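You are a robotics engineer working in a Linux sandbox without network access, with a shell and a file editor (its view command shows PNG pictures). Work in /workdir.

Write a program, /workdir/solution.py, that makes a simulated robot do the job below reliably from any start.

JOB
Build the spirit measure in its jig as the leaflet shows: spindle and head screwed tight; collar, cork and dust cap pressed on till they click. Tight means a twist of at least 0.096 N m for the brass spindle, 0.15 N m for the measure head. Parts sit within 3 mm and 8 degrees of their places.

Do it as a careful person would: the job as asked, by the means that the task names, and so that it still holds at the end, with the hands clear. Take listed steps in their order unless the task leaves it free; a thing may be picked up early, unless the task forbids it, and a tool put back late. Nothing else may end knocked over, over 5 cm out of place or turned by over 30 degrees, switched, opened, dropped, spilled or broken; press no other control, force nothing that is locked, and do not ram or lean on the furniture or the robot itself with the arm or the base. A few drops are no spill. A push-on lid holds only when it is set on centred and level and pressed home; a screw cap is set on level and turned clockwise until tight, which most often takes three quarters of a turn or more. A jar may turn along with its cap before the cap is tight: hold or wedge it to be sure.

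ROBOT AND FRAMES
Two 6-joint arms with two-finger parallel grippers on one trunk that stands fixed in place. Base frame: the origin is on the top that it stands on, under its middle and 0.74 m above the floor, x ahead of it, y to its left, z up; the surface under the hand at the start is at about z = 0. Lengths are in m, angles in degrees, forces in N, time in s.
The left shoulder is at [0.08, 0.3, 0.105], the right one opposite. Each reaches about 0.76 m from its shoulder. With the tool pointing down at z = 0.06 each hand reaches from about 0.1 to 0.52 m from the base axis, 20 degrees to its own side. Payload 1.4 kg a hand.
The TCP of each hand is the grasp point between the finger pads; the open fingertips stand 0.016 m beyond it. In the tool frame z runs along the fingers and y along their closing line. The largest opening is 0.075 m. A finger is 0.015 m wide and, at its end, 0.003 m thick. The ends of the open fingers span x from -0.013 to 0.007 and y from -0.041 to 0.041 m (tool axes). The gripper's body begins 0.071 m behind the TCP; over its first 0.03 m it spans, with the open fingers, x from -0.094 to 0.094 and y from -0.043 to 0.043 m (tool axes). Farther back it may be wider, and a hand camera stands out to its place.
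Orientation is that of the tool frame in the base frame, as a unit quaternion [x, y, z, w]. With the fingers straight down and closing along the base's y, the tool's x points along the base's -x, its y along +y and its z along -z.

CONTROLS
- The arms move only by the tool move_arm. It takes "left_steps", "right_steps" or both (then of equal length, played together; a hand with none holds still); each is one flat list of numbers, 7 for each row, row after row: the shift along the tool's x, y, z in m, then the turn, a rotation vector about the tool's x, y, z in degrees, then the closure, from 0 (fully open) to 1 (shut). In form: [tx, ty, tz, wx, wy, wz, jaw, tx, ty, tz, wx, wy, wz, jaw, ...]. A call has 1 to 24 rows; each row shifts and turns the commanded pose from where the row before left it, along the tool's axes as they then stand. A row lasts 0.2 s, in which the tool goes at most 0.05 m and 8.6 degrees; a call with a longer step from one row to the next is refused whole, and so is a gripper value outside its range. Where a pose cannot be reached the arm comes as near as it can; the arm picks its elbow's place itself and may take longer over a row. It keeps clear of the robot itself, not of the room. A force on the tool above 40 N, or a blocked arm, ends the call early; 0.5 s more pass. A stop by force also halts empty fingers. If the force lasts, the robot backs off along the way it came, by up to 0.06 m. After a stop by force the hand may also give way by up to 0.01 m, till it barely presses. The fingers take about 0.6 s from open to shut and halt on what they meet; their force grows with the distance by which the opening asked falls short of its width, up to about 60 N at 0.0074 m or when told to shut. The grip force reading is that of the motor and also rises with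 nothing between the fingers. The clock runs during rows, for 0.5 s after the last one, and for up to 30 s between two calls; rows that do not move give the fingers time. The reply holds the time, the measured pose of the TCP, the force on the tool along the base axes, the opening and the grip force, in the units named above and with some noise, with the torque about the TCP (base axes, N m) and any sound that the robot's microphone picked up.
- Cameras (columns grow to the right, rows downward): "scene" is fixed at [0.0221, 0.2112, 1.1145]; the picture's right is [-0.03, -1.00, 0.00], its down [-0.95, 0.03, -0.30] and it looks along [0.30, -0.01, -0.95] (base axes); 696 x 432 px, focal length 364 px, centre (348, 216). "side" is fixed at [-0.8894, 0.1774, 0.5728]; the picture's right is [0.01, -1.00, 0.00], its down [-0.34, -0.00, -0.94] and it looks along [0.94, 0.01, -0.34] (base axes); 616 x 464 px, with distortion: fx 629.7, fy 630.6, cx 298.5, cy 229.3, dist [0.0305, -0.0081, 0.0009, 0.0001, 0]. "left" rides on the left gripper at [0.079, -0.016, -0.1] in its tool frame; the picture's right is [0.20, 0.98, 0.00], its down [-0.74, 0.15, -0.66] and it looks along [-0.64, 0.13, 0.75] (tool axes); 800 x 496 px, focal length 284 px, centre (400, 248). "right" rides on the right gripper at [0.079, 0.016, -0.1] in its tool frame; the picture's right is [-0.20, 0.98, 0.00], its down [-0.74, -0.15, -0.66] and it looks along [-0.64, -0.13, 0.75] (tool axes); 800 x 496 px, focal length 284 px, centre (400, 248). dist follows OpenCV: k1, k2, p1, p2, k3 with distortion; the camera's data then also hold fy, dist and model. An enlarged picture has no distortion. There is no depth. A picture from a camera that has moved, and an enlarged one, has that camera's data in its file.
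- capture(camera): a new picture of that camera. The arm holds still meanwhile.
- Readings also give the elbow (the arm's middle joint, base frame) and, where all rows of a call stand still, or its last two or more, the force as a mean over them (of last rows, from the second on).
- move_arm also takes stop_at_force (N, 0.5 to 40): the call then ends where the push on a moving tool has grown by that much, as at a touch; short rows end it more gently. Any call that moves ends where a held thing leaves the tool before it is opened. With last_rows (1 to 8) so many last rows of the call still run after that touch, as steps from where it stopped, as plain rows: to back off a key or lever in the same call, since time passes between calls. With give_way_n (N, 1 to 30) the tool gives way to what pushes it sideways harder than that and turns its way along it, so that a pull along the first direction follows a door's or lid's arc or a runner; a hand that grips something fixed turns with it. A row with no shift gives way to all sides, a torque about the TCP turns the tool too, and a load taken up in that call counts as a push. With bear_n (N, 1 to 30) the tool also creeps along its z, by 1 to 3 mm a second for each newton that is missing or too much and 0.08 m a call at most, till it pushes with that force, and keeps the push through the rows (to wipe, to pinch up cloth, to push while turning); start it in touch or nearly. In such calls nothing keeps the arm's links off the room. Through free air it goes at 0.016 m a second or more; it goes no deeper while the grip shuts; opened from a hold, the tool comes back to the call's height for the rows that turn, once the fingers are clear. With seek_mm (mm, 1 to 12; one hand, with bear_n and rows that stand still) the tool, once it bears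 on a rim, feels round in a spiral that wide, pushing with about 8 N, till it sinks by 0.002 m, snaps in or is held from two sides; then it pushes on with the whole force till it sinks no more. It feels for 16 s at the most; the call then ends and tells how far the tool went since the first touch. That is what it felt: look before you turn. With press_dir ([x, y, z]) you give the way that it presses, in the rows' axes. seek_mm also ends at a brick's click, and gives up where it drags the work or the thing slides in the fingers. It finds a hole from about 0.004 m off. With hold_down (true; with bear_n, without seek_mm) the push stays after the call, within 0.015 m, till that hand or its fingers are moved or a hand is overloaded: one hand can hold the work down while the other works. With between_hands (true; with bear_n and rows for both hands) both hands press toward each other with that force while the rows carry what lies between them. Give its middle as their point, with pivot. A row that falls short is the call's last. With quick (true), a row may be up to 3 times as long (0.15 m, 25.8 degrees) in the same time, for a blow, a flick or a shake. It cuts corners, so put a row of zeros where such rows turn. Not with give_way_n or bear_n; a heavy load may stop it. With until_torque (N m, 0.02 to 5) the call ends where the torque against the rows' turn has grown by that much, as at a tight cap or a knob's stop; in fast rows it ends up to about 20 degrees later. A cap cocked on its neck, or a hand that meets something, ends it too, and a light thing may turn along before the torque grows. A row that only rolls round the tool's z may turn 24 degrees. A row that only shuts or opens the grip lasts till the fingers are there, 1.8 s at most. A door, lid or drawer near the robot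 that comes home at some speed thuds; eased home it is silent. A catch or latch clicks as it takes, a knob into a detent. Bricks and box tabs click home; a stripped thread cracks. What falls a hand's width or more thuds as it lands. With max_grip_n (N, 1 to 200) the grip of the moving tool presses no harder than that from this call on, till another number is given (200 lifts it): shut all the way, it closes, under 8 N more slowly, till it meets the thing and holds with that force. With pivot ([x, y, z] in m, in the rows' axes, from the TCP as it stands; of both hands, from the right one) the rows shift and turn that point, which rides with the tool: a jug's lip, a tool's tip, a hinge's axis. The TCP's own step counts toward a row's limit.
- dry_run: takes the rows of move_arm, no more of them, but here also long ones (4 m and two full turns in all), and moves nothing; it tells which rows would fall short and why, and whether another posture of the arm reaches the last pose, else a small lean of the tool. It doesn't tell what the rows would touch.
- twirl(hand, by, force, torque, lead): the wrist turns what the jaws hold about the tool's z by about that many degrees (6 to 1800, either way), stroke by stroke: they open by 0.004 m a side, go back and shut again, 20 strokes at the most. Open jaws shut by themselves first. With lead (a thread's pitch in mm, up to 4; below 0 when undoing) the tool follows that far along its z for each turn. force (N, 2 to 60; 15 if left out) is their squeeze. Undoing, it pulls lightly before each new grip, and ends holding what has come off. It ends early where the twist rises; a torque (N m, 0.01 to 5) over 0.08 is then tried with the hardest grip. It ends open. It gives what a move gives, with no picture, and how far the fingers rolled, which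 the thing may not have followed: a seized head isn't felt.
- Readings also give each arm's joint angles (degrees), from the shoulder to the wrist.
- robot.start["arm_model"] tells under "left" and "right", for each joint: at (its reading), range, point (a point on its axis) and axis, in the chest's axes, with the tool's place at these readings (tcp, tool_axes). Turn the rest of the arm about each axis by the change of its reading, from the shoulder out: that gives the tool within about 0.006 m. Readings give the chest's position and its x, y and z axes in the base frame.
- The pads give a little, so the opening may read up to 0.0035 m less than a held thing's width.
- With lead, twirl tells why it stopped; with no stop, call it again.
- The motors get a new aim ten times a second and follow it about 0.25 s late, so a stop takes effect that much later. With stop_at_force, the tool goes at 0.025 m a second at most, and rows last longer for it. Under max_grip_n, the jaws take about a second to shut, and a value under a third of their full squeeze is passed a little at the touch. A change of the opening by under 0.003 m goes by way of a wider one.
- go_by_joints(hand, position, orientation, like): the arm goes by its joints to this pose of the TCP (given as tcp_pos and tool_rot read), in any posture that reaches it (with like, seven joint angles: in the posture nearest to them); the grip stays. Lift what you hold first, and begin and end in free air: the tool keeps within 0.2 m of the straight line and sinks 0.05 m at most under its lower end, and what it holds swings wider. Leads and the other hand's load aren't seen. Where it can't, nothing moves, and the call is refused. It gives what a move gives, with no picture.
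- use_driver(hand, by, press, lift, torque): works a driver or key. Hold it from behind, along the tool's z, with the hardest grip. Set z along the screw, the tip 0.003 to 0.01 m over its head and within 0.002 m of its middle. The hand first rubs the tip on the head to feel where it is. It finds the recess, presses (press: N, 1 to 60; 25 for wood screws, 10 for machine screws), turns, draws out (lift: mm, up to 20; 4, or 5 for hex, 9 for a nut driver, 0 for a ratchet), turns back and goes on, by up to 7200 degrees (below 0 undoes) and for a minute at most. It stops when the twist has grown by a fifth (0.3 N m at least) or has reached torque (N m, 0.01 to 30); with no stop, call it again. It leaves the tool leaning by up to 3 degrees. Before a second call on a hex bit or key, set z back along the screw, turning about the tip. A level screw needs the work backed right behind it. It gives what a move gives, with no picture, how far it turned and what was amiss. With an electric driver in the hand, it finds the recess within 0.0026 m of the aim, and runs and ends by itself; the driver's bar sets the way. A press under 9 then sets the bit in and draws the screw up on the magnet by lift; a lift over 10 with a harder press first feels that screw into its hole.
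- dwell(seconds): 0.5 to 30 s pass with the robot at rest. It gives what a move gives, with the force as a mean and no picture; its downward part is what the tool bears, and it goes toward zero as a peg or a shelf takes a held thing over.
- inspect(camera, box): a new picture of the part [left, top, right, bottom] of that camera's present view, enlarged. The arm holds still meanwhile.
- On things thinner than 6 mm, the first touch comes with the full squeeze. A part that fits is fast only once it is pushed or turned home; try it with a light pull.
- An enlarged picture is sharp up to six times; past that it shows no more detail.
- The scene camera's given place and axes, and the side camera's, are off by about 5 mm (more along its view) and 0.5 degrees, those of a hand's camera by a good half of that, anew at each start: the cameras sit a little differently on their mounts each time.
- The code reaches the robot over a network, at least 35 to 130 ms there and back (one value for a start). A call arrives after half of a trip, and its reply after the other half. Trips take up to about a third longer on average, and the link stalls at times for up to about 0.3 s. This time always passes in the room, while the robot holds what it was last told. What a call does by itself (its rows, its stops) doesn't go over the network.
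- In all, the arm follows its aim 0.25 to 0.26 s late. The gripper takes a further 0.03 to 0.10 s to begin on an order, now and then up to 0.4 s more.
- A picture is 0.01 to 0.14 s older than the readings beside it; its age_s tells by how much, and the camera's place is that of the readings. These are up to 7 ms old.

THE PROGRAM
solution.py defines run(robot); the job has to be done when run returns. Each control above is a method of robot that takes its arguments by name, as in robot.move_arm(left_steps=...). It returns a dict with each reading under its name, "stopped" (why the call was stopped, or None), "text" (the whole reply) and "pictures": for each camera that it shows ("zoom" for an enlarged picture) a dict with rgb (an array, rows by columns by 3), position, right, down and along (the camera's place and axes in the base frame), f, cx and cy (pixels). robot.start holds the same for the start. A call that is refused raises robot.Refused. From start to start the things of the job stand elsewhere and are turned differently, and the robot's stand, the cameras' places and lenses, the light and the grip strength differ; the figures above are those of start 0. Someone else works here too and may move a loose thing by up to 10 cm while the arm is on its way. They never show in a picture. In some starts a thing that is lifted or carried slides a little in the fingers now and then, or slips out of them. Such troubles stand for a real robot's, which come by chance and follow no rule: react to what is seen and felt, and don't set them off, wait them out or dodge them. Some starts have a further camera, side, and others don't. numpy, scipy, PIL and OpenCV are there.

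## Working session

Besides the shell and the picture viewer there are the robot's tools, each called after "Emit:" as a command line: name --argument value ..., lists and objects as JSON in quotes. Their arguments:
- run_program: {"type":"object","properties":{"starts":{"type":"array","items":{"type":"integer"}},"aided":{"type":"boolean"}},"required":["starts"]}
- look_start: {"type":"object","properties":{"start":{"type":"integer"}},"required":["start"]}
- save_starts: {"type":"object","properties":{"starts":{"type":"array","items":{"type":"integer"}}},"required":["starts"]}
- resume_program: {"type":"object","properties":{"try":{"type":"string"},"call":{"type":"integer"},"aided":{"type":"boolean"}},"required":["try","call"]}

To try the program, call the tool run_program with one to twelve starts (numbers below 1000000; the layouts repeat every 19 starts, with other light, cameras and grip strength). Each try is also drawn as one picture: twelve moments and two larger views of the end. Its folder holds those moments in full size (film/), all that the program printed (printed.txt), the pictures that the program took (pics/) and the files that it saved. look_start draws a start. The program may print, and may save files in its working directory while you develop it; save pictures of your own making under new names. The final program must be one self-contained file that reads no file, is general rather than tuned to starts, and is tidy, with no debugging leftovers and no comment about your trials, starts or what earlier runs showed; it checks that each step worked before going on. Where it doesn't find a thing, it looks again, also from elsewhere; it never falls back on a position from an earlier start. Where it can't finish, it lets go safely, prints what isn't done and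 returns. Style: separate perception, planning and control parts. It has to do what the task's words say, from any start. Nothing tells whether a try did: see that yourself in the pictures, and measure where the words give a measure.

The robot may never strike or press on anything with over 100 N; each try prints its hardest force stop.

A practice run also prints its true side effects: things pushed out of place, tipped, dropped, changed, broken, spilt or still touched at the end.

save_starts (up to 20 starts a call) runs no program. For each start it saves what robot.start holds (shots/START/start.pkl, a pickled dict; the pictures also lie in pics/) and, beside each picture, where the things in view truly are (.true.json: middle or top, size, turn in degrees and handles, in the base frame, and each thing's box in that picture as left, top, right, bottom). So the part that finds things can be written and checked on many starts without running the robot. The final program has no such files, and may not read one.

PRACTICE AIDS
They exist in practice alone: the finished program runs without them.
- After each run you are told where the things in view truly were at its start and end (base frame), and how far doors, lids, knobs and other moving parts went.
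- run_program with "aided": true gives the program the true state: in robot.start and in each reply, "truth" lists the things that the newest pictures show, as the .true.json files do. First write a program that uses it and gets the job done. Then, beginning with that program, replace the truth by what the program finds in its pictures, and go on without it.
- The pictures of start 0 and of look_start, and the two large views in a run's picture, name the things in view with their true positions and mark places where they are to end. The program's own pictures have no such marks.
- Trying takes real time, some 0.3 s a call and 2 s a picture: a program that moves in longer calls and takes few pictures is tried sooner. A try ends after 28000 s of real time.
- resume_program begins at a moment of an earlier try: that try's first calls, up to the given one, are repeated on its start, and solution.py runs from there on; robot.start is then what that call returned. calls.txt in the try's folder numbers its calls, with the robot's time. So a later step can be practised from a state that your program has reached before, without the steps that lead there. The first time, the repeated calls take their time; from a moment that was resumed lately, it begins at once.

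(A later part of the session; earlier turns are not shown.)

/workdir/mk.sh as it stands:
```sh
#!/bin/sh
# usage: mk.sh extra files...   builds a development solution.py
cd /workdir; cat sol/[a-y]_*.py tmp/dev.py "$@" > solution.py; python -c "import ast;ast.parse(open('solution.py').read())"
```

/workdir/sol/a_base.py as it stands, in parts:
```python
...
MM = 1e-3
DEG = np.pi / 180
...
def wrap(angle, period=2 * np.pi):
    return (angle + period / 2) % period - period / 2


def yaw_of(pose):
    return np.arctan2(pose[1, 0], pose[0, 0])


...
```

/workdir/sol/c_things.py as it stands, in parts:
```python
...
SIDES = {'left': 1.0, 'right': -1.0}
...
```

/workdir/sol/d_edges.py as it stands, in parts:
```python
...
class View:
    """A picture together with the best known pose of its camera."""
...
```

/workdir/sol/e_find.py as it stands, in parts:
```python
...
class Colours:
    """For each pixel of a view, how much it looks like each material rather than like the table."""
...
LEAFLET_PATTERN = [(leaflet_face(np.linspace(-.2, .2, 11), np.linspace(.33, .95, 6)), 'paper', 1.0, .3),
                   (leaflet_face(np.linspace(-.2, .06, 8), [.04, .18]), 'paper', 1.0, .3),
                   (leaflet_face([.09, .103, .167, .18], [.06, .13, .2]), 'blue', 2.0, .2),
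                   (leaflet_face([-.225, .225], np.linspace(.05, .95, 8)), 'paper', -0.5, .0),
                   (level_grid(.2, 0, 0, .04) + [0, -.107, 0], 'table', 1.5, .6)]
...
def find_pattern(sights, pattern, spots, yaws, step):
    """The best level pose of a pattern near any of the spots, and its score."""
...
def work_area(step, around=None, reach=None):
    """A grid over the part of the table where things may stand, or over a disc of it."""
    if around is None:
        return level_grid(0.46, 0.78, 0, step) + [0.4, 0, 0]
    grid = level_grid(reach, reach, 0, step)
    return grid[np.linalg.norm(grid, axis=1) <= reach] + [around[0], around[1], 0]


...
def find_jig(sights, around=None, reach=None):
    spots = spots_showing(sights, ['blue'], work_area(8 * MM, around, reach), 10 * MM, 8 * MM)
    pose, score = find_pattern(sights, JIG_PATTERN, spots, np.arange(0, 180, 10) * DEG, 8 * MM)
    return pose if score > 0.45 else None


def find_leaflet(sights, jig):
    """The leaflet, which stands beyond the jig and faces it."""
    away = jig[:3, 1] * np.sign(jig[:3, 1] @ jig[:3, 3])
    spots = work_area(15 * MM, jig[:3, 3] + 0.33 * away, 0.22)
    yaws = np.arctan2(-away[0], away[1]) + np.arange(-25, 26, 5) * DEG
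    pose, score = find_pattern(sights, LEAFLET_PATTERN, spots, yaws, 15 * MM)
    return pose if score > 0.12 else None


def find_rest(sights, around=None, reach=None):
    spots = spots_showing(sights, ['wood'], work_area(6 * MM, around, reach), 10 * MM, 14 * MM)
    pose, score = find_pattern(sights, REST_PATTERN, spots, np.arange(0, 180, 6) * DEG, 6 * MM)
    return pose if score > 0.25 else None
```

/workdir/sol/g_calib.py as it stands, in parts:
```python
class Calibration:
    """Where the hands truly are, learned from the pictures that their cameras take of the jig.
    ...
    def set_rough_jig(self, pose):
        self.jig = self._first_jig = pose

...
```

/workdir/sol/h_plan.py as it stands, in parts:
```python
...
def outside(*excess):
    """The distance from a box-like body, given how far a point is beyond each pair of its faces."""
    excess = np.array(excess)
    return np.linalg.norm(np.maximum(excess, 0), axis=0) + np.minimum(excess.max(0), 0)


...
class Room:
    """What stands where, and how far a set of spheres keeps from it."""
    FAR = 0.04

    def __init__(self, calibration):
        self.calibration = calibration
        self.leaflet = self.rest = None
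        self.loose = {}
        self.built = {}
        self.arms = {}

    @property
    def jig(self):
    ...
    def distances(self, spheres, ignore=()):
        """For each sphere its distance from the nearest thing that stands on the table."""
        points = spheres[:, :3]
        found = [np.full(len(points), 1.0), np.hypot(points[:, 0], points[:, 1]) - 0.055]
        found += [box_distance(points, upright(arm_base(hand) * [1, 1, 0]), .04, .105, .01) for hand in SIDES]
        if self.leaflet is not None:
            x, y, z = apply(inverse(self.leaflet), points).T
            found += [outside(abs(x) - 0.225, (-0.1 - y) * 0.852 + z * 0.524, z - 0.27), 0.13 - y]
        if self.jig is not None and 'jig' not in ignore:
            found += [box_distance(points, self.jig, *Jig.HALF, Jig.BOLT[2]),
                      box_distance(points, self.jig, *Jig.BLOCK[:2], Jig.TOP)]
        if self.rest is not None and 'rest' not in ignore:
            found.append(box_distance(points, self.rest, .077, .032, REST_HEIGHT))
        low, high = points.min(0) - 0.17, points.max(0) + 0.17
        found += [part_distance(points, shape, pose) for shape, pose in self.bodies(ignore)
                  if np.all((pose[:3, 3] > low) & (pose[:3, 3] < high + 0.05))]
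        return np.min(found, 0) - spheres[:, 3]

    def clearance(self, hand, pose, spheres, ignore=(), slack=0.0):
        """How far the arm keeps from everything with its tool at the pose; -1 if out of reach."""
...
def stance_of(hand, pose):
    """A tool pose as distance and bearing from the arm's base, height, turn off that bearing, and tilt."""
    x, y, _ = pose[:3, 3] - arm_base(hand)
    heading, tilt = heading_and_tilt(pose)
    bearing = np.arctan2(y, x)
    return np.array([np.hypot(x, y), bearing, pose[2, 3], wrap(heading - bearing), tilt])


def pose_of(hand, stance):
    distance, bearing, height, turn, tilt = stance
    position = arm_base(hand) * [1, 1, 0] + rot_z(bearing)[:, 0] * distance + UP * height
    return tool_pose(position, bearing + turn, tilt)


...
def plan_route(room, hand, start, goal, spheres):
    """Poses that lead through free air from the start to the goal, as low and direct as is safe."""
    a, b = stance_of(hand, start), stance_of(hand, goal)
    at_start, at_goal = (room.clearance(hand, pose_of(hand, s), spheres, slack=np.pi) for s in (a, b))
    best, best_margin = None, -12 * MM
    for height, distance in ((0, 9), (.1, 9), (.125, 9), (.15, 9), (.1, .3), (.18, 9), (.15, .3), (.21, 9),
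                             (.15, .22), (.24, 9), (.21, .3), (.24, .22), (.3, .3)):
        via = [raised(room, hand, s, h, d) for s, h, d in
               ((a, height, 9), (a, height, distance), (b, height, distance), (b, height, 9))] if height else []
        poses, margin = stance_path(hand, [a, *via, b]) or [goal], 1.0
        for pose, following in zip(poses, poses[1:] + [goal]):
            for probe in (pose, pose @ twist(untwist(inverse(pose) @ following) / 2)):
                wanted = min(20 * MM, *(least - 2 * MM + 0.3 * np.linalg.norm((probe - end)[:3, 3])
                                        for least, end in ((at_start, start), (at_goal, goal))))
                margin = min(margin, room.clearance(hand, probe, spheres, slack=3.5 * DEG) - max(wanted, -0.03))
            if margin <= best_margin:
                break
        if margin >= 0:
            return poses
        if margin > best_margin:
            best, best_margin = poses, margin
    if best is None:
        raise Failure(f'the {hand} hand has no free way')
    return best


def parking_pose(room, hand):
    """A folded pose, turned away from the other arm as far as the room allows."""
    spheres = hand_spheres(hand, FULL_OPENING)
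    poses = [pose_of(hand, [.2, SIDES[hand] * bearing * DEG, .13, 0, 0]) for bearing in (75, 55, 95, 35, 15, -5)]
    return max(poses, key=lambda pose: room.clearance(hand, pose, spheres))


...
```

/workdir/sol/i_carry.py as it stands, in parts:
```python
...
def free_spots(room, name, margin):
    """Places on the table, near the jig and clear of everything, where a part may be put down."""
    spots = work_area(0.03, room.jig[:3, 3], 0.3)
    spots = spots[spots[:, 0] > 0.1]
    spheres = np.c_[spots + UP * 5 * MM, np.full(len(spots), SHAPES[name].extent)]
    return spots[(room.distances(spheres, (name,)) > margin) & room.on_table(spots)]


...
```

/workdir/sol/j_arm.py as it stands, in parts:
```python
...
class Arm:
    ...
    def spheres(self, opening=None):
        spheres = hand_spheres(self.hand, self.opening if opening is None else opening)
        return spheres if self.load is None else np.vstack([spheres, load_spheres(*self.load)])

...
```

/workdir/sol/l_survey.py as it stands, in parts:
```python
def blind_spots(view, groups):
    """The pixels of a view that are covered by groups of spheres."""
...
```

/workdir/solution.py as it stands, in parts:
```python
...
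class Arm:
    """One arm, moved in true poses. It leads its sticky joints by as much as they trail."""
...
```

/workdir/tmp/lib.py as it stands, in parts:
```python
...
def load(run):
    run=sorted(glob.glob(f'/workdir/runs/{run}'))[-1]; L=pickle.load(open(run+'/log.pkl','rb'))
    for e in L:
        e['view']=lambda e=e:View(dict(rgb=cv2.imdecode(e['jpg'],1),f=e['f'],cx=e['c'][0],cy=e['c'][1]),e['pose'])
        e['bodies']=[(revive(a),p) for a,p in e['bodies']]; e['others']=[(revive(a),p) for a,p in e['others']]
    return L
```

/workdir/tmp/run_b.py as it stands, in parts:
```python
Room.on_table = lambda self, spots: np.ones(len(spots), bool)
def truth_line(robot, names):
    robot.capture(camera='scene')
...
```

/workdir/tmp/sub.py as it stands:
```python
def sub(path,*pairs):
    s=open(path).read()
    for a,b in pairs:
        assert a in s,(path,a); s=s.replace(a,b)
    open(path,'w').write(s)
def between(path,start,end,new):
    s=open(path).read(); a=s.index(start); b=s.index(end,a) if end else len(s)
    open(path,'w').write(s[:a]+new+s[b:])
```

View /workdir/tmp/a.png

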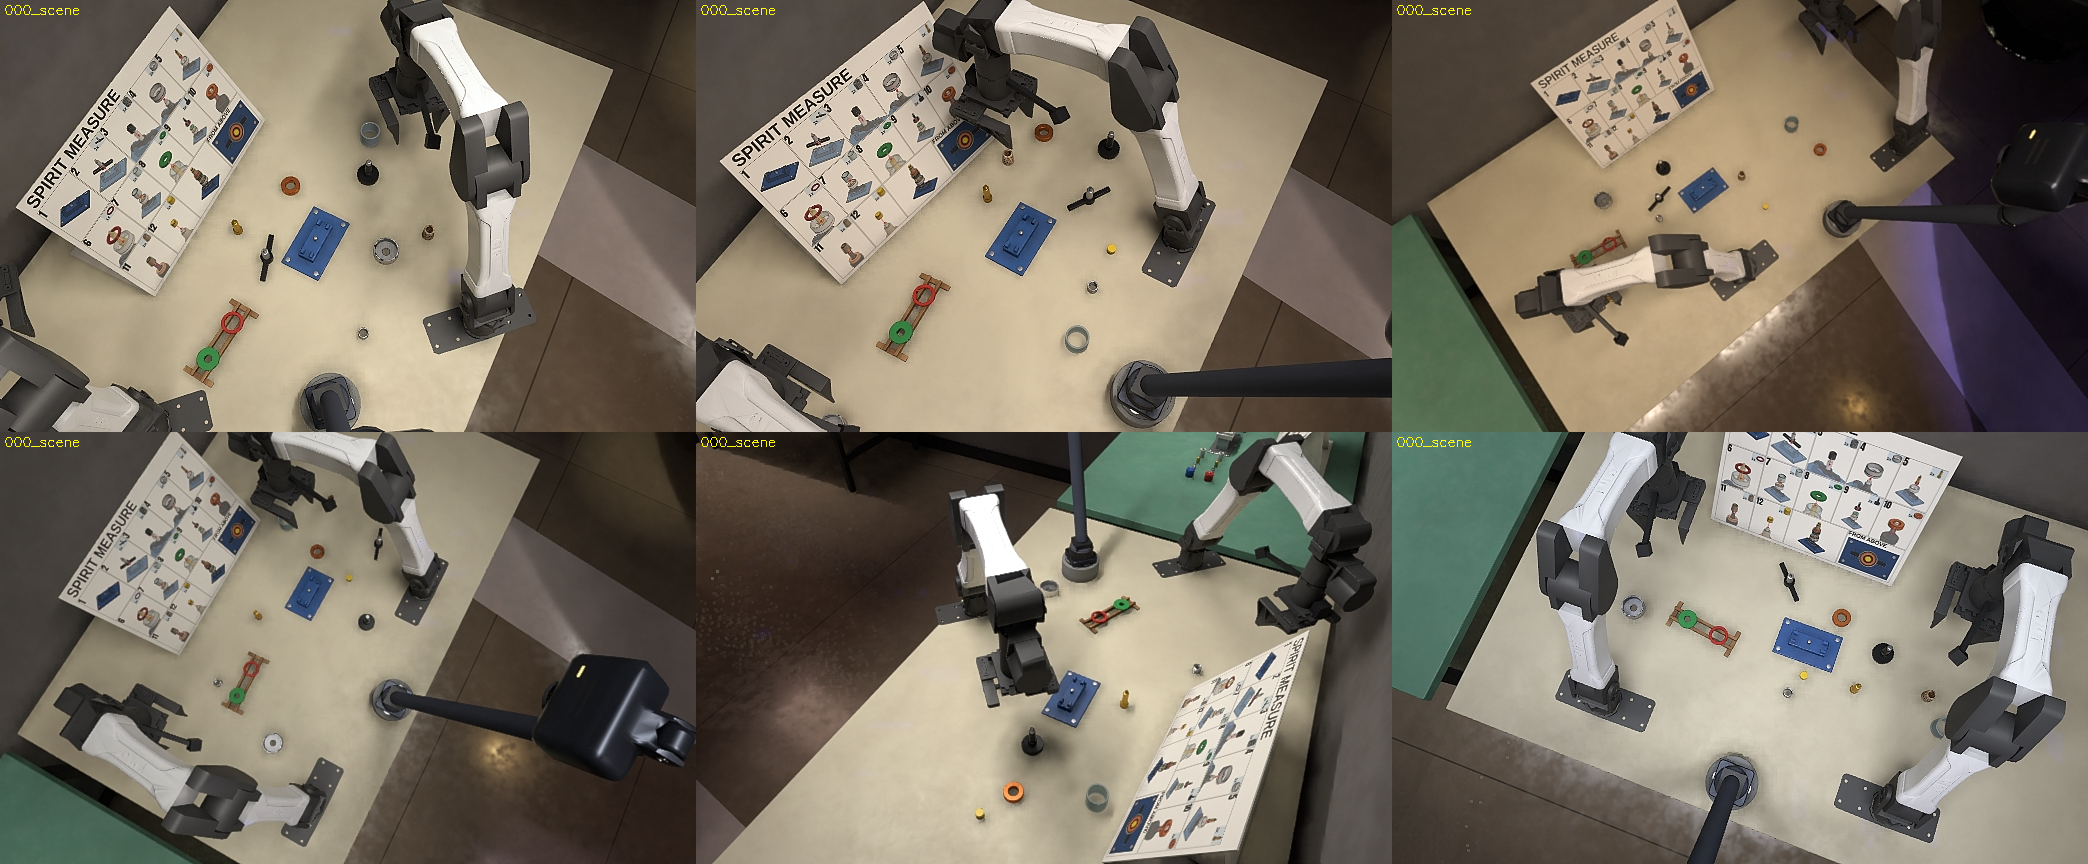

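```bash
cd /workdir && sed -i "s/    lf=L\[n\].get.*/    lf=([t for k,t in L[n].items() if 'leaf' in k]+[dict(centre=[0,0,0],yaw=0)])[0]/" tmp/table_test.py && python tmp/table_test.py | tail -4
```

```text
15 [0.441 0.016] 1 leaflet [0.104 0.291] -13 origin [-0.441 -0.011]
16 [0.315 0.258] -90 leaflet [ 0.258 -0.315] -90 origin [ 0.258 -0.315]
17 [0.392 0.175] -134 leaflet [-0.077  0.26 ] 11 origin [ 0.399 -0.158]
18 [0.325 0.098] -136 leaflet [-0.026  0.316] 6 origin [ 0.3   -0.158]
```

View /workdir/tmp/a.png

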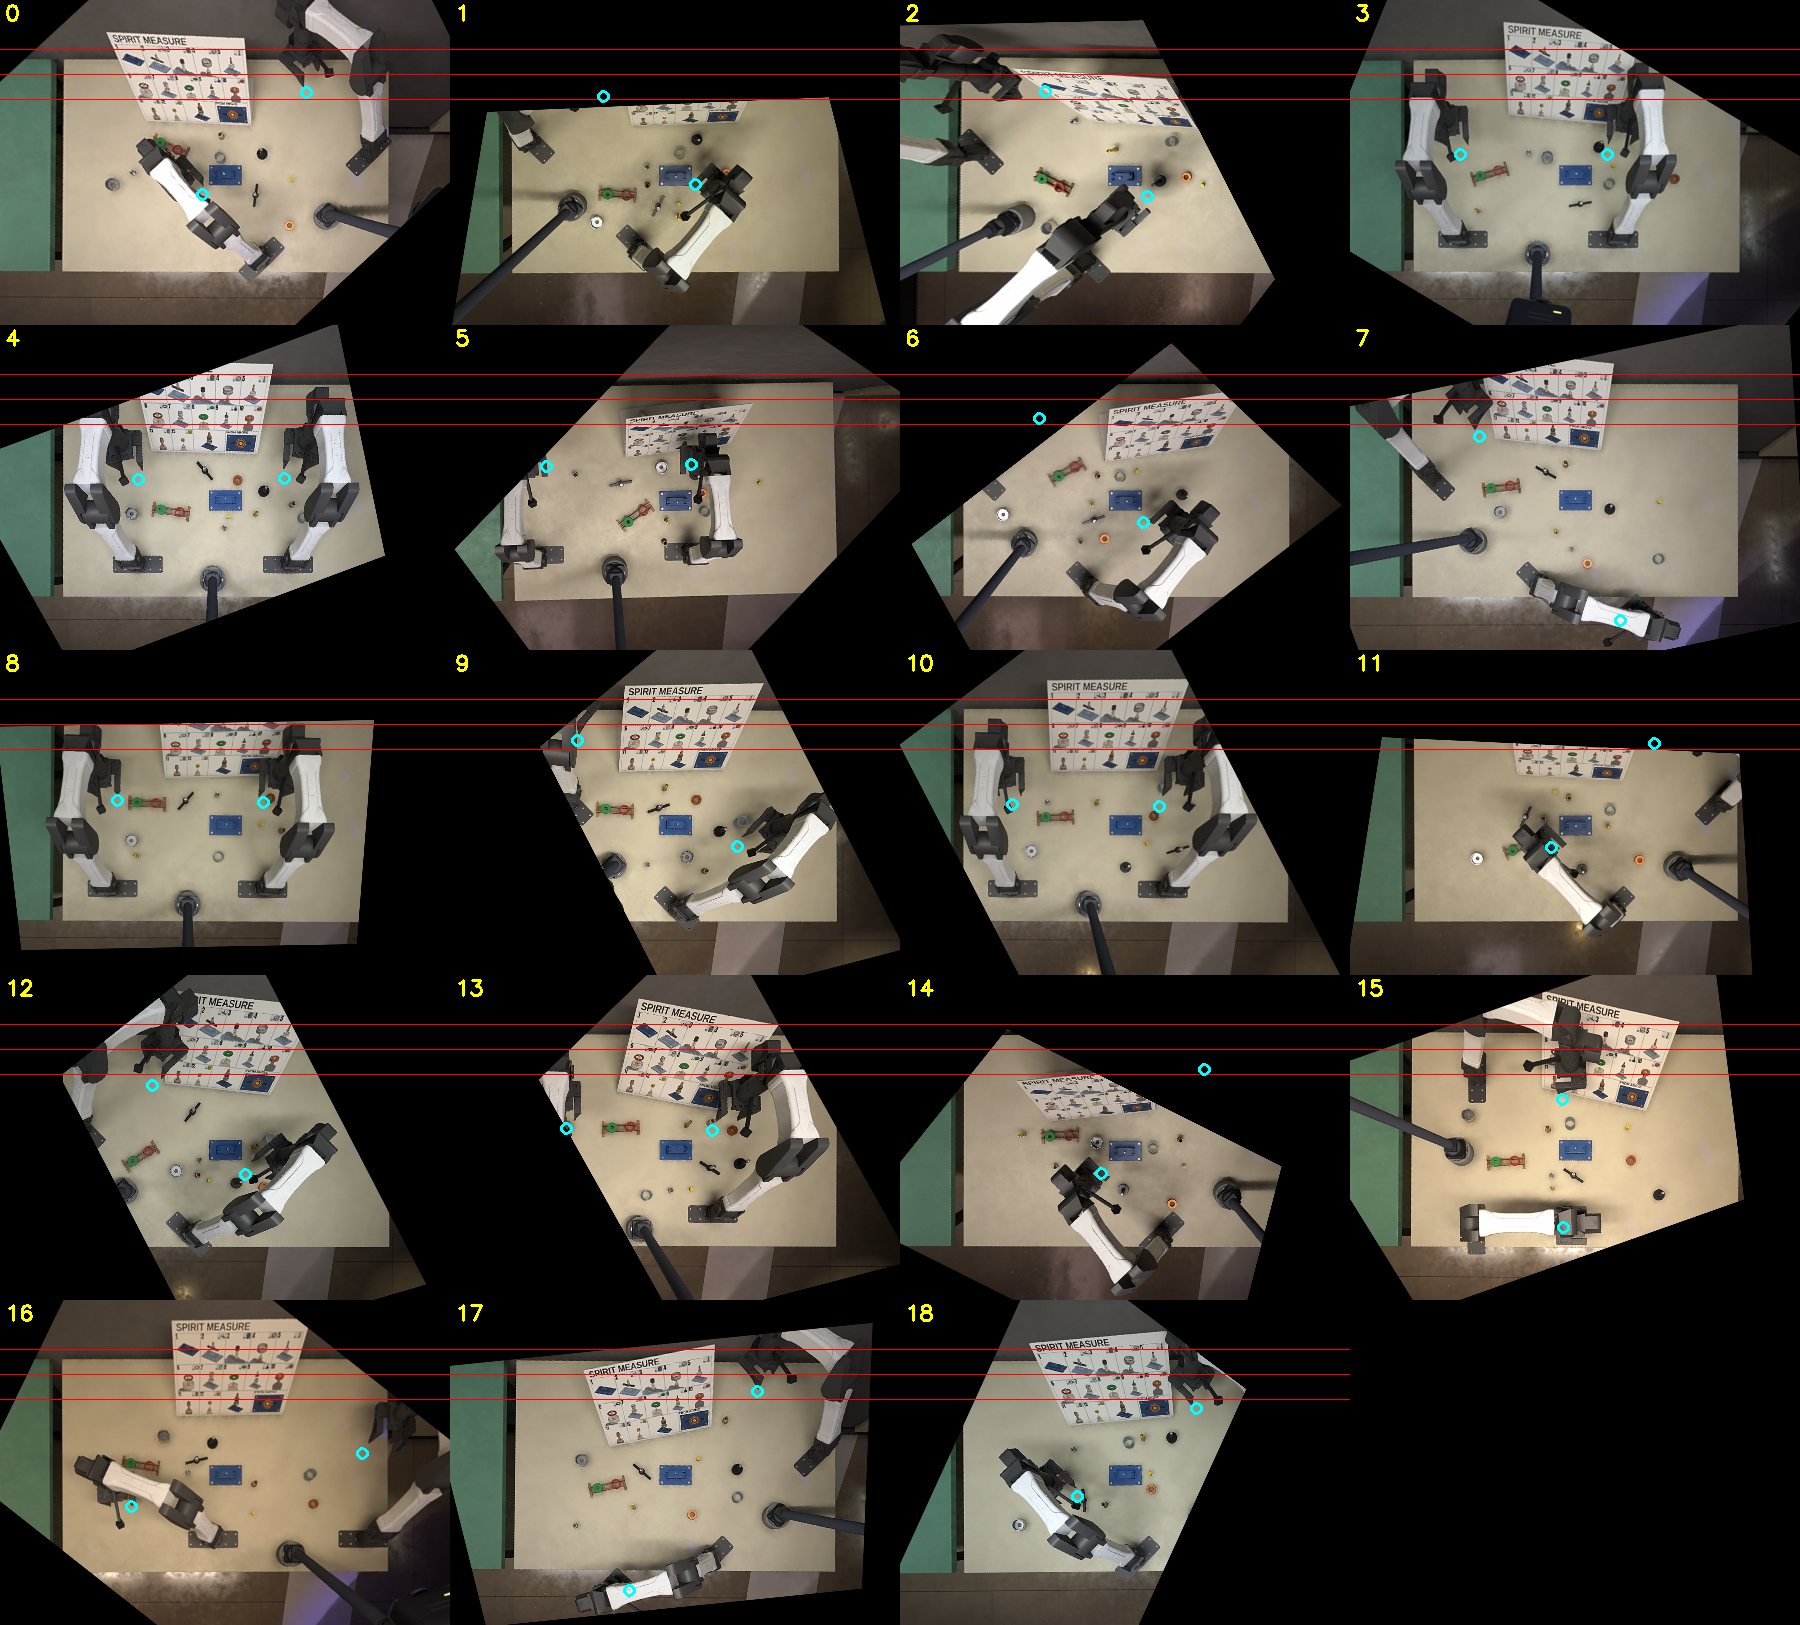

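```bash
cd /workdir && cat > tmp/e1.py <<'E'
import sys; sys.path.insert(0,'tmp')
from sub import *
between('sol/e_find.py','def find_leaflet','def find_rest','''def find_leaflet(sights, jig):
    """The leaflet, which stands off one of the jig's long sides and faces it."""
    found = []
    for away in (jig[:3, 1], -jig[:3, 1]):
        spots = work_area(15 * MM, jig[:3, 3] + 0.3 * away, 0.18)
        yaws = np.arctan2(-away[0], away[1]) + np.arange(-25, 26, 5) * DEG
        found.append(find_pattern(sights, LEAFLET_PATTERN, spots, yaws, 15 * MM))
    pose, score = max(found, key=lambda option: option[1])
    note('leaflet', [f[1] for f in found])
    return pose if score > 0.12 else None


''')
sub('sol/h_plan.py',("""            found += [outside(abs(x) - 0.225, (-0.1 - y) * 0.852 + z * 0.524, z - 0.27), 0.13 - y]
""","""            found.append(outside(abs(x) - 0.225, (-0.1 - y) * 0.852 + z * 0.524, z - 0.27, y - 0.13))
            backward = self.jig[:3, 1] * np.sign(self.jig[:3, 1] @ self.leaflet[:3, 1])
            found.append(self.WALL - (points - self.jig[:3, 3]) @ backward)
"""),("    FAR = 0.04\n","    FAR = 0.04\n    WALL = 0.47    # from the jig, which is bolted to the bench, toward the leaflet\n"),
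("""                wanted = min(20 * MM, *(least - 2 * MM + 0.3 * np.linalg.norm((probe - end)[:3, 3])
                                        for least, end in ((at_start, start), (at_goal, goal))))
                margin = min(margin, room.clearance(hand, probe, spheres, slack=3.5 * DEG) - max(wanted, -0.03))
""","""                wanted = min(20 * MM, *(least - 2 * MM + 0.3 * np.linalg.norm((probe - end)[:3, 3])
                                        for least, end in ((max(at_start, -0.1), start), (max(at_goal, -0.03), goal))))
                margin = min(margin, room.clearance(hand, probe, spheres, slack=3.5 * DEG) - wanted)
"""))
sub('sol/i_carry.py',("return spots[(room.distances(spheres, (name,)) > margin) & room.on_table(spots)]","return spots[room.distances(spheres, (name,)) > margin]"))
sub('tmp/dev.py',("Room.on_table = lambda self, spots: np.ones(len(spots), bool)\n",""))
E
cat tmp/sub.py; python tmp/e1.py
cat > tmp/leaf_test.py <<'E'
import sys, pickle, glob
exec(''.join(open(f).read() for f in sorted(glob.glob('sol/[a-y]_*.py'))))
np.set_printoptions(precision=3, suppress=True, linewidth=200)
L=pickle.load(open('tmp/layouts.pkl','rb')); DATA=[]
N=[]
def note(*a,**k): N.append(a)
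class R: pass
for n in range(38):
    st=pickle.load(open(f'shots/{n}/start.pkl','rb'))
    r=R(); r.start=st
    room=Room(Calibration()); arms={h:Arm(r,h,room) for h in SIDES}
    v=View(st['pictures']['scene']); c=Colours(v,blind_spots(v,[s*[1,1,1,.8] for s in room.arms.values()]))
    jig=find_jig([c])
    if jig is None: print(n,'nojig'); continue
    room.calibration.set_rough_jig(jig); room.leaflet=lf=find_leaflet([c],jig)
    t=([t for k,t in L[n%19].items() if 'leaf' in k]+[dict(centre=[0,0,0],yaw=0)])[0]
    out=[]
    for h,a in arms.items():
        p=parking_pose(room,h)
        try: k=len(plan_route(room,h,a.pose,p,a.spheres()))
        except Failure as e: k=e
        out+=[round(room.clearance(h,a.pose,a.spheres(),slack=3),3), round(stance_of(h,p)[1]/DEG), round(room.clearance(h,p,a.spheres()),3), k]
    print(n,np.array(N[-1][1]), None if lf is None else (lf[:2,3]-t['centre'][:2], round(wrap(yaw_of(lf)-t['yaw']*DEG,np.pi)/DEG)), *out)
E
python tmp/leaf_test.py
```

```text
def sub(path,*pairs):
    s=open(path).read()
    for a,b in pairs:
        assert a in s,(path,a); s=s.replace(a,b)
    open(path,'w').write(s)
def between(path,start,end,new):
    s=open(path).read(); a=s.index(start); b=s.index(end,a) if end else len(s)
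    open(path,'w').write(s[:a]+new+s[b:])
0 [0.006 0.82 ] (array([-0.016,  0.007]), 2) 0.04 75 0.04 15 0.023 -75 0.04 20
1 [-0.041  0.502] (array([ 0.006, -0.017]), 1) -0.011 95 0.04 35 0.04 -75 0.04 15
2 [0.055 0.816] (array([-0.007, -0.009]), 1) 0.021 75 0.04 20 0.04 -75 0.04 15
3 [0.089 0.677] (array([-0.007, -0.024]), 2) 0.04 75 0.04 15 0.04 -75 0.04 15
4 [0.017 0.78 ] (array([-0.008, -0.013]), 2) 0.04 75 0.04 15 0.04 -75 0.04 15
5 [0.055 0.483] (array([-0.017,  0.03 ]), 0) 0.04 75 0.04 15 0.04 -75 0.04 15
6 [0.132 0.774] (array([ 0.019, -0.026]), 2) 0.029 75 0.04 18 0.04 -75 0.04 15
7 [-0.012  0.773] (array([ 0.   , -0.004]), 1) 0.01 75 0.04 16 0.04 -75 0.04 13
8 [-0.014  0.511] (array([-0.02,  0.  ]), 5) 0.04 75 0.04 15 0.04 -75 0.04 15
9 [0.083 0.822] (array([-0.015, -0.01 ]), 4) 0.016 75 0.04 18 0.04 -75 0.04 15
10 [0.077 0.815] (array([-0.005, -0.015]), 4) 0.04 75 0.04 15 0.04 -75 0.04 15
11 [-0.048  0.605] (array([-0.018, -0.003]), 1) 0.04 75 0.04 15 -0.019 -75 0.04 20
12 [0.111 0.733] (array([ 0.013, -0.015]), 1) 0.012 75 0.04 20 0.04 -75 0.04 15
13 [0.081 0.705] (array([0.001, 0.006]), -1) 0.04 75 0.04 15 0.04 -75 0.04 15
14 [-0.02  0.7 ] (array([-0.015, -0.007]), 0) 0.04 75 0.04 15 0.032 -75 0.04 18
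15 [0.642 0.104] (array([ 0.001, -0.008]), 1) 0.031 -5 0.013 10 0.04 -75 0.04 15
16 [0.039 0.817] (array([0.641, 0.234]), -87) 0.04 75 0.04 13 0.04 -75 0.04 15
17 [0.016 0.796] (array([-0.015,  0.018]), 1) 0.04 75 0.04 13 0.02 -75 0.04 20
18 [-0.039  0.798] (array([-0.018, -0.   ]), 0) 0.04 75 0.04 15 0.007 -75 0.04 15
19 [-0.029  0.727] (array([-0.018,  0.007]), 1) 0.04 75 0.04 15 0.019 -75 0.04 20
20 [0.1   0.649] (array([ 0.007, -0.02 ]), 1) -0.008 95 0.04 35 0.04 -75 0.04 15
21 [-0.075  0.652] (array([ 0.004, -0.016]), 0) 0.03 75 0.04 18 0.04 -75 0.04 15
22 [0.086 0.672] (array([-0.018, -0.006]), 1) 0.04 75 0.04 15 0.04 -75 0.04 15
23 [0.018 0.618] (array([ 0.002, -0.014]), 2) 0.04 75 0.04 15 0.04 -75 0.04 15
24 [0.104 0.461] (array([-0.007,  0.01 ]), 0) 0.04 75 0.04 15 0.04 -75 0.04 15
25 [0.078 0.796] (array([ 0.009, -0.016]), 2) 0.031 75 0.04 18 0.04 -75 0.04 15
26 [-0.02   0.792] (array([ 0.003, -0.013]), 1) 0.012 75 0.04 16 0.04 -75 0.04 13
27 [0.093 0.739] (array([-0.009,  0.004]), 1) 0.04 75 0.04 15 0.04 -75 0.04 15
28 [0.111 0.823] (array([ 0.01 , -0.015]), 4) 0.035 75 0.04 13 0.04 -75 0.04 15
29 [0.061 0.823] (array([-0.009, -0.013]), 2) 0.04 75 0.04 15 0.04 -75 0.04 15
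30 nojig
31 [0.121 0.735] (array([-0.004, -0.022]), 0) -0.001 75 0.04 17 0.04 -75 0.04 15
32 [0.069 0.67 ] (array([-0.008, -0.009]), 2) 0.04 75 0.04 15 0.04 -75 0.04 15
33 [-0.035  0.822] (array([-0.003,  0.005]), 1) 0.04 75 0.04 15 0.031 -75 0.04 18
34 [ 0.457 -0.001] (array([ 0.014, -0.021]), 2) 0.02 -5 0.0 10 0.04 -75 0.04 15
35 [0.029 0.786] (array([0.628, 0.235]), 90) 0.04 75 0.04 13 0.04 -75 0.04 15
36 [0.202 0.755] (array([-0.011,  0.003]), 1) 0.04 75 0.04 13 0.028 -75 0.04 18
37 [-0.016  0.518] (array([-0.002,  0.004]), 0) 0.04 75 0.04 15 0.022 -75 0.04 15Traceback (most recent call last):
  File "/workdir/tmp/e1.py", line 29, in <module>
    sub('tmp/dev.py',("Room.on_table = lambda self, spots: np.ones(len(spots), bool)\n",""))
    ~~~^^^^^^^^^^^^^^^^^^^^^^^^^^^^^^^^^^^^^^^^^^^^^^^^^^^^^^^^^^^^^^^^^^^^^^^^^^^^^^^^^^^^^
  File "/workdir/tmp/sub.py", line 4, in sub
    assert a in s,(path,a); s=s.replace(a,b)
           ^^^^^^
AssertionError: ('tmp/dev.py', 'Room.on_table = lambda self, spots: np.ones(len(spots), bool)\n')
```

```bash
cd /workdir && cat > tmp/e1.py <<'E'
import sys; sys.path.insert(0,'tmp')
from sub import *
sub('tmp/run_b.py',("Room.on_table = lambda self, spots: np.ones(len(spots), bool)\n",""))
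sub('sol/e_find.py',("    note('leaflet', [f[1] for f in found])\n    return pose if score > 0.12 else None","    return pose if score > 0.3 else None"))
sub('sol/h_plan.py',("""    poses = [pose_of(hand, [.2, SIDES[hand] * bearing * DEG, .13, 0, 0]) for bearing in (75, 55, 95, 35, 15, -5)]
""","""    poses = [pose_of(hand, [distance, SIDES[hand] * bearing * DEG, .13, 0, 0])
             for bearing in (75, 55, 95, 35, 15, -5, -25) for distance in (.2, .15)]
"""))
E
python tmp/e1.py && ./mk.sh tmp/run_b.py && grep -n "on_table" solution.py
```

```text
(no output)
```

Emit:
run_program --starts '[13,9,10,4]' --aided true

```text
start 13: the program crashed; ended at 156 s after 114 calls; force stops 0; side effects: sm spring is still touched; picture: runs/012_start13/film.png
truly, at the start (base frame, m): push bar middle [0.244, -0.285, 0.025], turned -122.0 degrees; return spring middle [0.155, -0.127, 0.009], turned 85.0 degrees; chrome housing middle [0.406, 0.29, 0.011], turned 128.0 degrees; red seal middle [0.404, 0.034, 0.015], turned -87.0 degrees; sight tube middle [0.134, -0.029, 0.017], turned -5.0 degrees; green seal middle [0.401, 0.108, 0.015], turned -87.0 degrees; brass spindle middle [0.414, -0.19, 0.027], turned 172.0 degrees; measure head middle [0.262, -0.404, 0.031], turned 43.0 degrees; copper collar middle [0.393, -0.374, 0.006], turned -120.0 degrees; tapered cork middle [0.424, -0.284, 0.014], turned -25.0 degrees; dust cap middle [0.159, -0.21, 0.007], turned -159.0 degrees; seal rest middle [0.403, 0.071, 0.006], turned -87.0 degrees; leaflet middle [0.603, -0.136, 0.133], turned -101.0 degrees
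truly, at the end (base frame, m): push bar middle [0.315, -0.15, 0.045], turned -90.0 degrees; return spring middle [0.313, -0.151, 0.076], turned 73.0 degrees; chrome housing middle [0.406, 0.29, 0.011], turned 128.0 degrees; red seal middle [0.404, 0.034, 0.015], turned -87.0 degrees; sight tube middle [0.134, -0.029, 0.017], turned -5.0 degrees; green seal middle [0.401, 0.108, 0.015], turned -87.0 degrees; brass spindle middle [0.414, -0.19, 0.027], turned 172.0 degrees; measure head middle [0.262, -0.404, 0.031], turned 43.0 degrees; copper collar middle [0.393, -0.374, 0.006], turned -120.0 degrees; tapered cork middle [0.424, -0.284, 0.014], turned -25.0 degrees; dust cap middle [0.159, -0.21, 0.007], turned -159.0 degrees; seal rest middle [0.403, 0.071, 0.006], turned -87.0 degrees; leaflet middle [0.603, -0.136, 0.133], turned -101.0 degrees
Traceback (most recent call last):
  File "solution.py", line 1996, in run
    Fitter(room, insp, a, name).run()
    ~~~~~~~~~~~~~~~~~~~~~~~~~~~~~~~^^
  File "solution.py", line 1920, in run
    self.enter()
    ~~~~~~~~~~^^
  File "solution.py", line 1871, in enter
    raise Failure(f'the {self.name} does not go in')
<run_path>.Failure: the return spring does not go in

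start 9: the program ran to its end; ended at 988 s after 553 calls; force stops 4, the hardest at 44 N; side effects: none; picture: runs/012_start9/film.png
truly, at the start (base frame, m): push bar middle [0.292, 0.036, 0.025], turned 155.0 degrees; return spring middle [0.1, -0.091, 0.009], turned 29.0 degrees; chrome housing middle [0.234, -0.181, 0.011], turned 32.0 degrees; red seal middle [0.189, 0.126, 0.015], turned -48.0 degrees; sight tube middle [0.479, -0.231, 0.017], turned 166.0 degrees; green seal middle [0.14, 0.181, 0.015], turned -48.0 degrees; brass spindle middle [0.363, 0.075, 0.027], turned -115.0 degrees; measure head middle [0.399, -0.2, 0.031], turned -101.0 degrees; copper collar middle [0.422, -0.046, 0.006], turned -148.0 degrees; tapered cork middle [0.244, -0.27, 0.014], turned 56.0 degrees; dust cap middle [0.33, -0.364, 0.007], turned 57.0 degrees; seal rest middle [0.165, 0.154, 0.006], turned -48.0 degrees; leaflet middle [0.5, 0.176, 0.133], turned -44.0 degrees
truly, at the end (base frame, m): push bar middle [0.294, -0.06, 0.045], turned 135.0 degrees; return spring middle [0.294, -0.06, 0.043], turned 8.0 degrees; chrome housing middle [0.294, -0.06, 0.062], turned 43.0 degrees; red seal middle [0.294, -0.06, 0.062], turned -88.0 degrees; sight tube middle [0.294, -0.059, 0.081], turned -158.0 degrees; green seal middle [0.294, -0.06, 0.101], turned -109.0 degrees; brass spindle middle [0.294, -0.06, 0.087], turned -21.0 degrees; measure head middle [0.294, -0.06, 0.138], turned -129.0 degrees; copper collar middle [0.294, -0.06, 0.126], turned -149.0 degrees; tapered cork middle [0.294, -0.06, 0.146], turned 121.0 degrees; dust cap middle [0.294, -0.06, 0.168], turned 119.0 degrees; seal rest middle [0.166, 0.153, 0.006], turned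 -48.0 degrees

start 10: the program crashed; ended at 189 s after 134 calls; force stops 0; side effects: sm spring is still touched; picture: runs/012_start10/film.png
truly, at the start (base frame, m): push bar middle [0.218, -0.357, 0.025], turned -73.0 degrees; return spring middle [0.404, 0.162, 0.009], turned -85.0 degrees; chrome housing middle [0.21, 0.226, 0.011], turned -29.0 degrees; red seal middle [0.346, 0.093, 0.015], turned -88.0 degrees; sight tube middle [0.464, -0.295, 0.017], turned 138.0 degrees; green seal middle [0.343, 0.167, 0.015], turned -88.0 degrees; brass spindle middle [0.401, -0.033, 0.027], turned -157.0 degrees; measure head middle [0.147, -0.149, 0.031], turned 172.0 degrees; copper collar middle [0.352, -0.261, 0.006], turned 18.0 degrees; tapered cork middle [0.386, -0.406, 0.014], turned 23.0 degrees; dust cap middle [0.242, -0.234, 0.007], turned 70.0 degrees; seal rest middle [0.345, 0.13, 0.006], turned -88.0 degrees; leaflet middle [0.625, -0.06, 0.133], turned -89.0 degrees
truly, at the end (base frame, m): push bar middle [0.315, -0.15, 0.045], turned -90.0 degrees; return spring middle [0.313, -0.153, 0.074], turned -76.0 degrees; chrome housing middle [0.21, 0.226, 0.011], turned -29.0 degrees; red seal middle [0.346, 0.093, 0.015], turned -88.0 degrees; sight tube middle [0.464, -0.295, 0.017], turned 138.0 degrees; green seal middle [0.343, 0.167, 0.015], turned -88.0 degrees; brass spindle middle [0.401, -0.033, 0.027], turned -157.0 degrees; measure head middle [0.147, -0.149, 0.031], turned 172.0 degrees; copper collar middle [0.352, -0.261, 0.006], turned 18.0 degrees; tapered cork middle [0.386, -0.406, 0.014], turned 23.0 degrees; dust cap middle [0.242, -0.234, 0.007], turned 70.0 degrees; seal rest middle [0.345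, 0.13, 0.006], turned -88.0 degrees; leaflet middle [0.625, -0.06, 0.133], turned -89.0 degrees
Traceback (most recent call last):
  File "solution.py", line 1996, in run
    Fitter(room, insp, a, name).run()
    ~~~~~~~~~~~~~~~~~~~~~~~~~~~~~~~^^
  File "solution.py", line 1920, in run
    self.enter()
    ~~~~~~~~~~^^
  File "solution.py", line 1871, in enter
    raise Failure(f'the {self.name} does not go in')
<run_path>.Failure: the return spring does not go in

start 4: the program crashed; ended at 192 s after 132 calls; force stops 0; side effects: none; picture: runs/012_start4/film.png
truly, at the start (base frame, m): push bar middle [0.432, 0.032, 0.025], turned -139.0 degrees; return spring middle [0.204, -0.044, 0.009], turned -30.0 degrees; chrome housing middle [0.261, 0.321, 0.011], turned -65.0 degrees; red seal middle [0.266, 0.13, 0.015], turned -98.0 degrees; sight tube middle [0.244, -0.356, 0.017], turned 100.0 degrees; green seal middle [0.276, 0.204, 0.015], turned -98.0 degrees; brass spindle middle [0.259, -0.169, 0.027], turned -167.0 degrees; measure head middle [0.35, -0.202, 0.031], turned 87.0 degrees; copper collar middle [0.394, -0.098, 0.006], turned 32.0 degrees; tapered cork middle [0.297, -0.314, 0.014], turned 86.0 degrees; dust cap middle [0.249, -0.063, 0.007], turned -151.0 degrees; seal rest middle [0.271, 0.167, 0.006], turned -98.0 degrees; leaflet middle [0.6, 0.031, 0.133], turned -92.0 degrees
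truly, at the end (base frame, m): push bar middle [0.315, -0.05, 0.045], turned -90.0 degrees; return spring middle [0.315, -0.05, 0.043], turned -62.0 degrees; chrome housing middle [0.263, 0.324, 0.011], turned -64.0 degrees; red seal middle [0.266, 0.13, 0.015], turned -98.0 degrees; sight tube middle [0.244, -0.356, 0.017], turned 100.0 degrees; green seal middle [0.276, 0.204, 0.015], turned -98.0 degrees; brass spindle middle [0.259, -0.169, 0.027], turned -167.0 degrees; measure head middle [0.35, -0.202, 0.031], turned 87.0 degrees; copper collar middle [0.394, -0.098, 0.006], turned 32.0 degrees; tapered cork middle [0.297, -0.314, 0.014], turned 86.0 degrees; dust cap middle [0.249, -0.063, 0.007], turned -151.0 degrees; seal rest middle [0.271, 0.167, 0.006], turned -98.0 degrees
Traceback (most recent call last):
  File "solution.py", line 1995, in run
    handler.take(a, name, g)
    ~~~~~~~~~~~~^^^^^^^^^^^^
  File "solution.py", line 1750, in take
    raise Failure(f'the {name} is not where it was seen')
<run_path>.Failure: the chrome housing is not where it was seen
```

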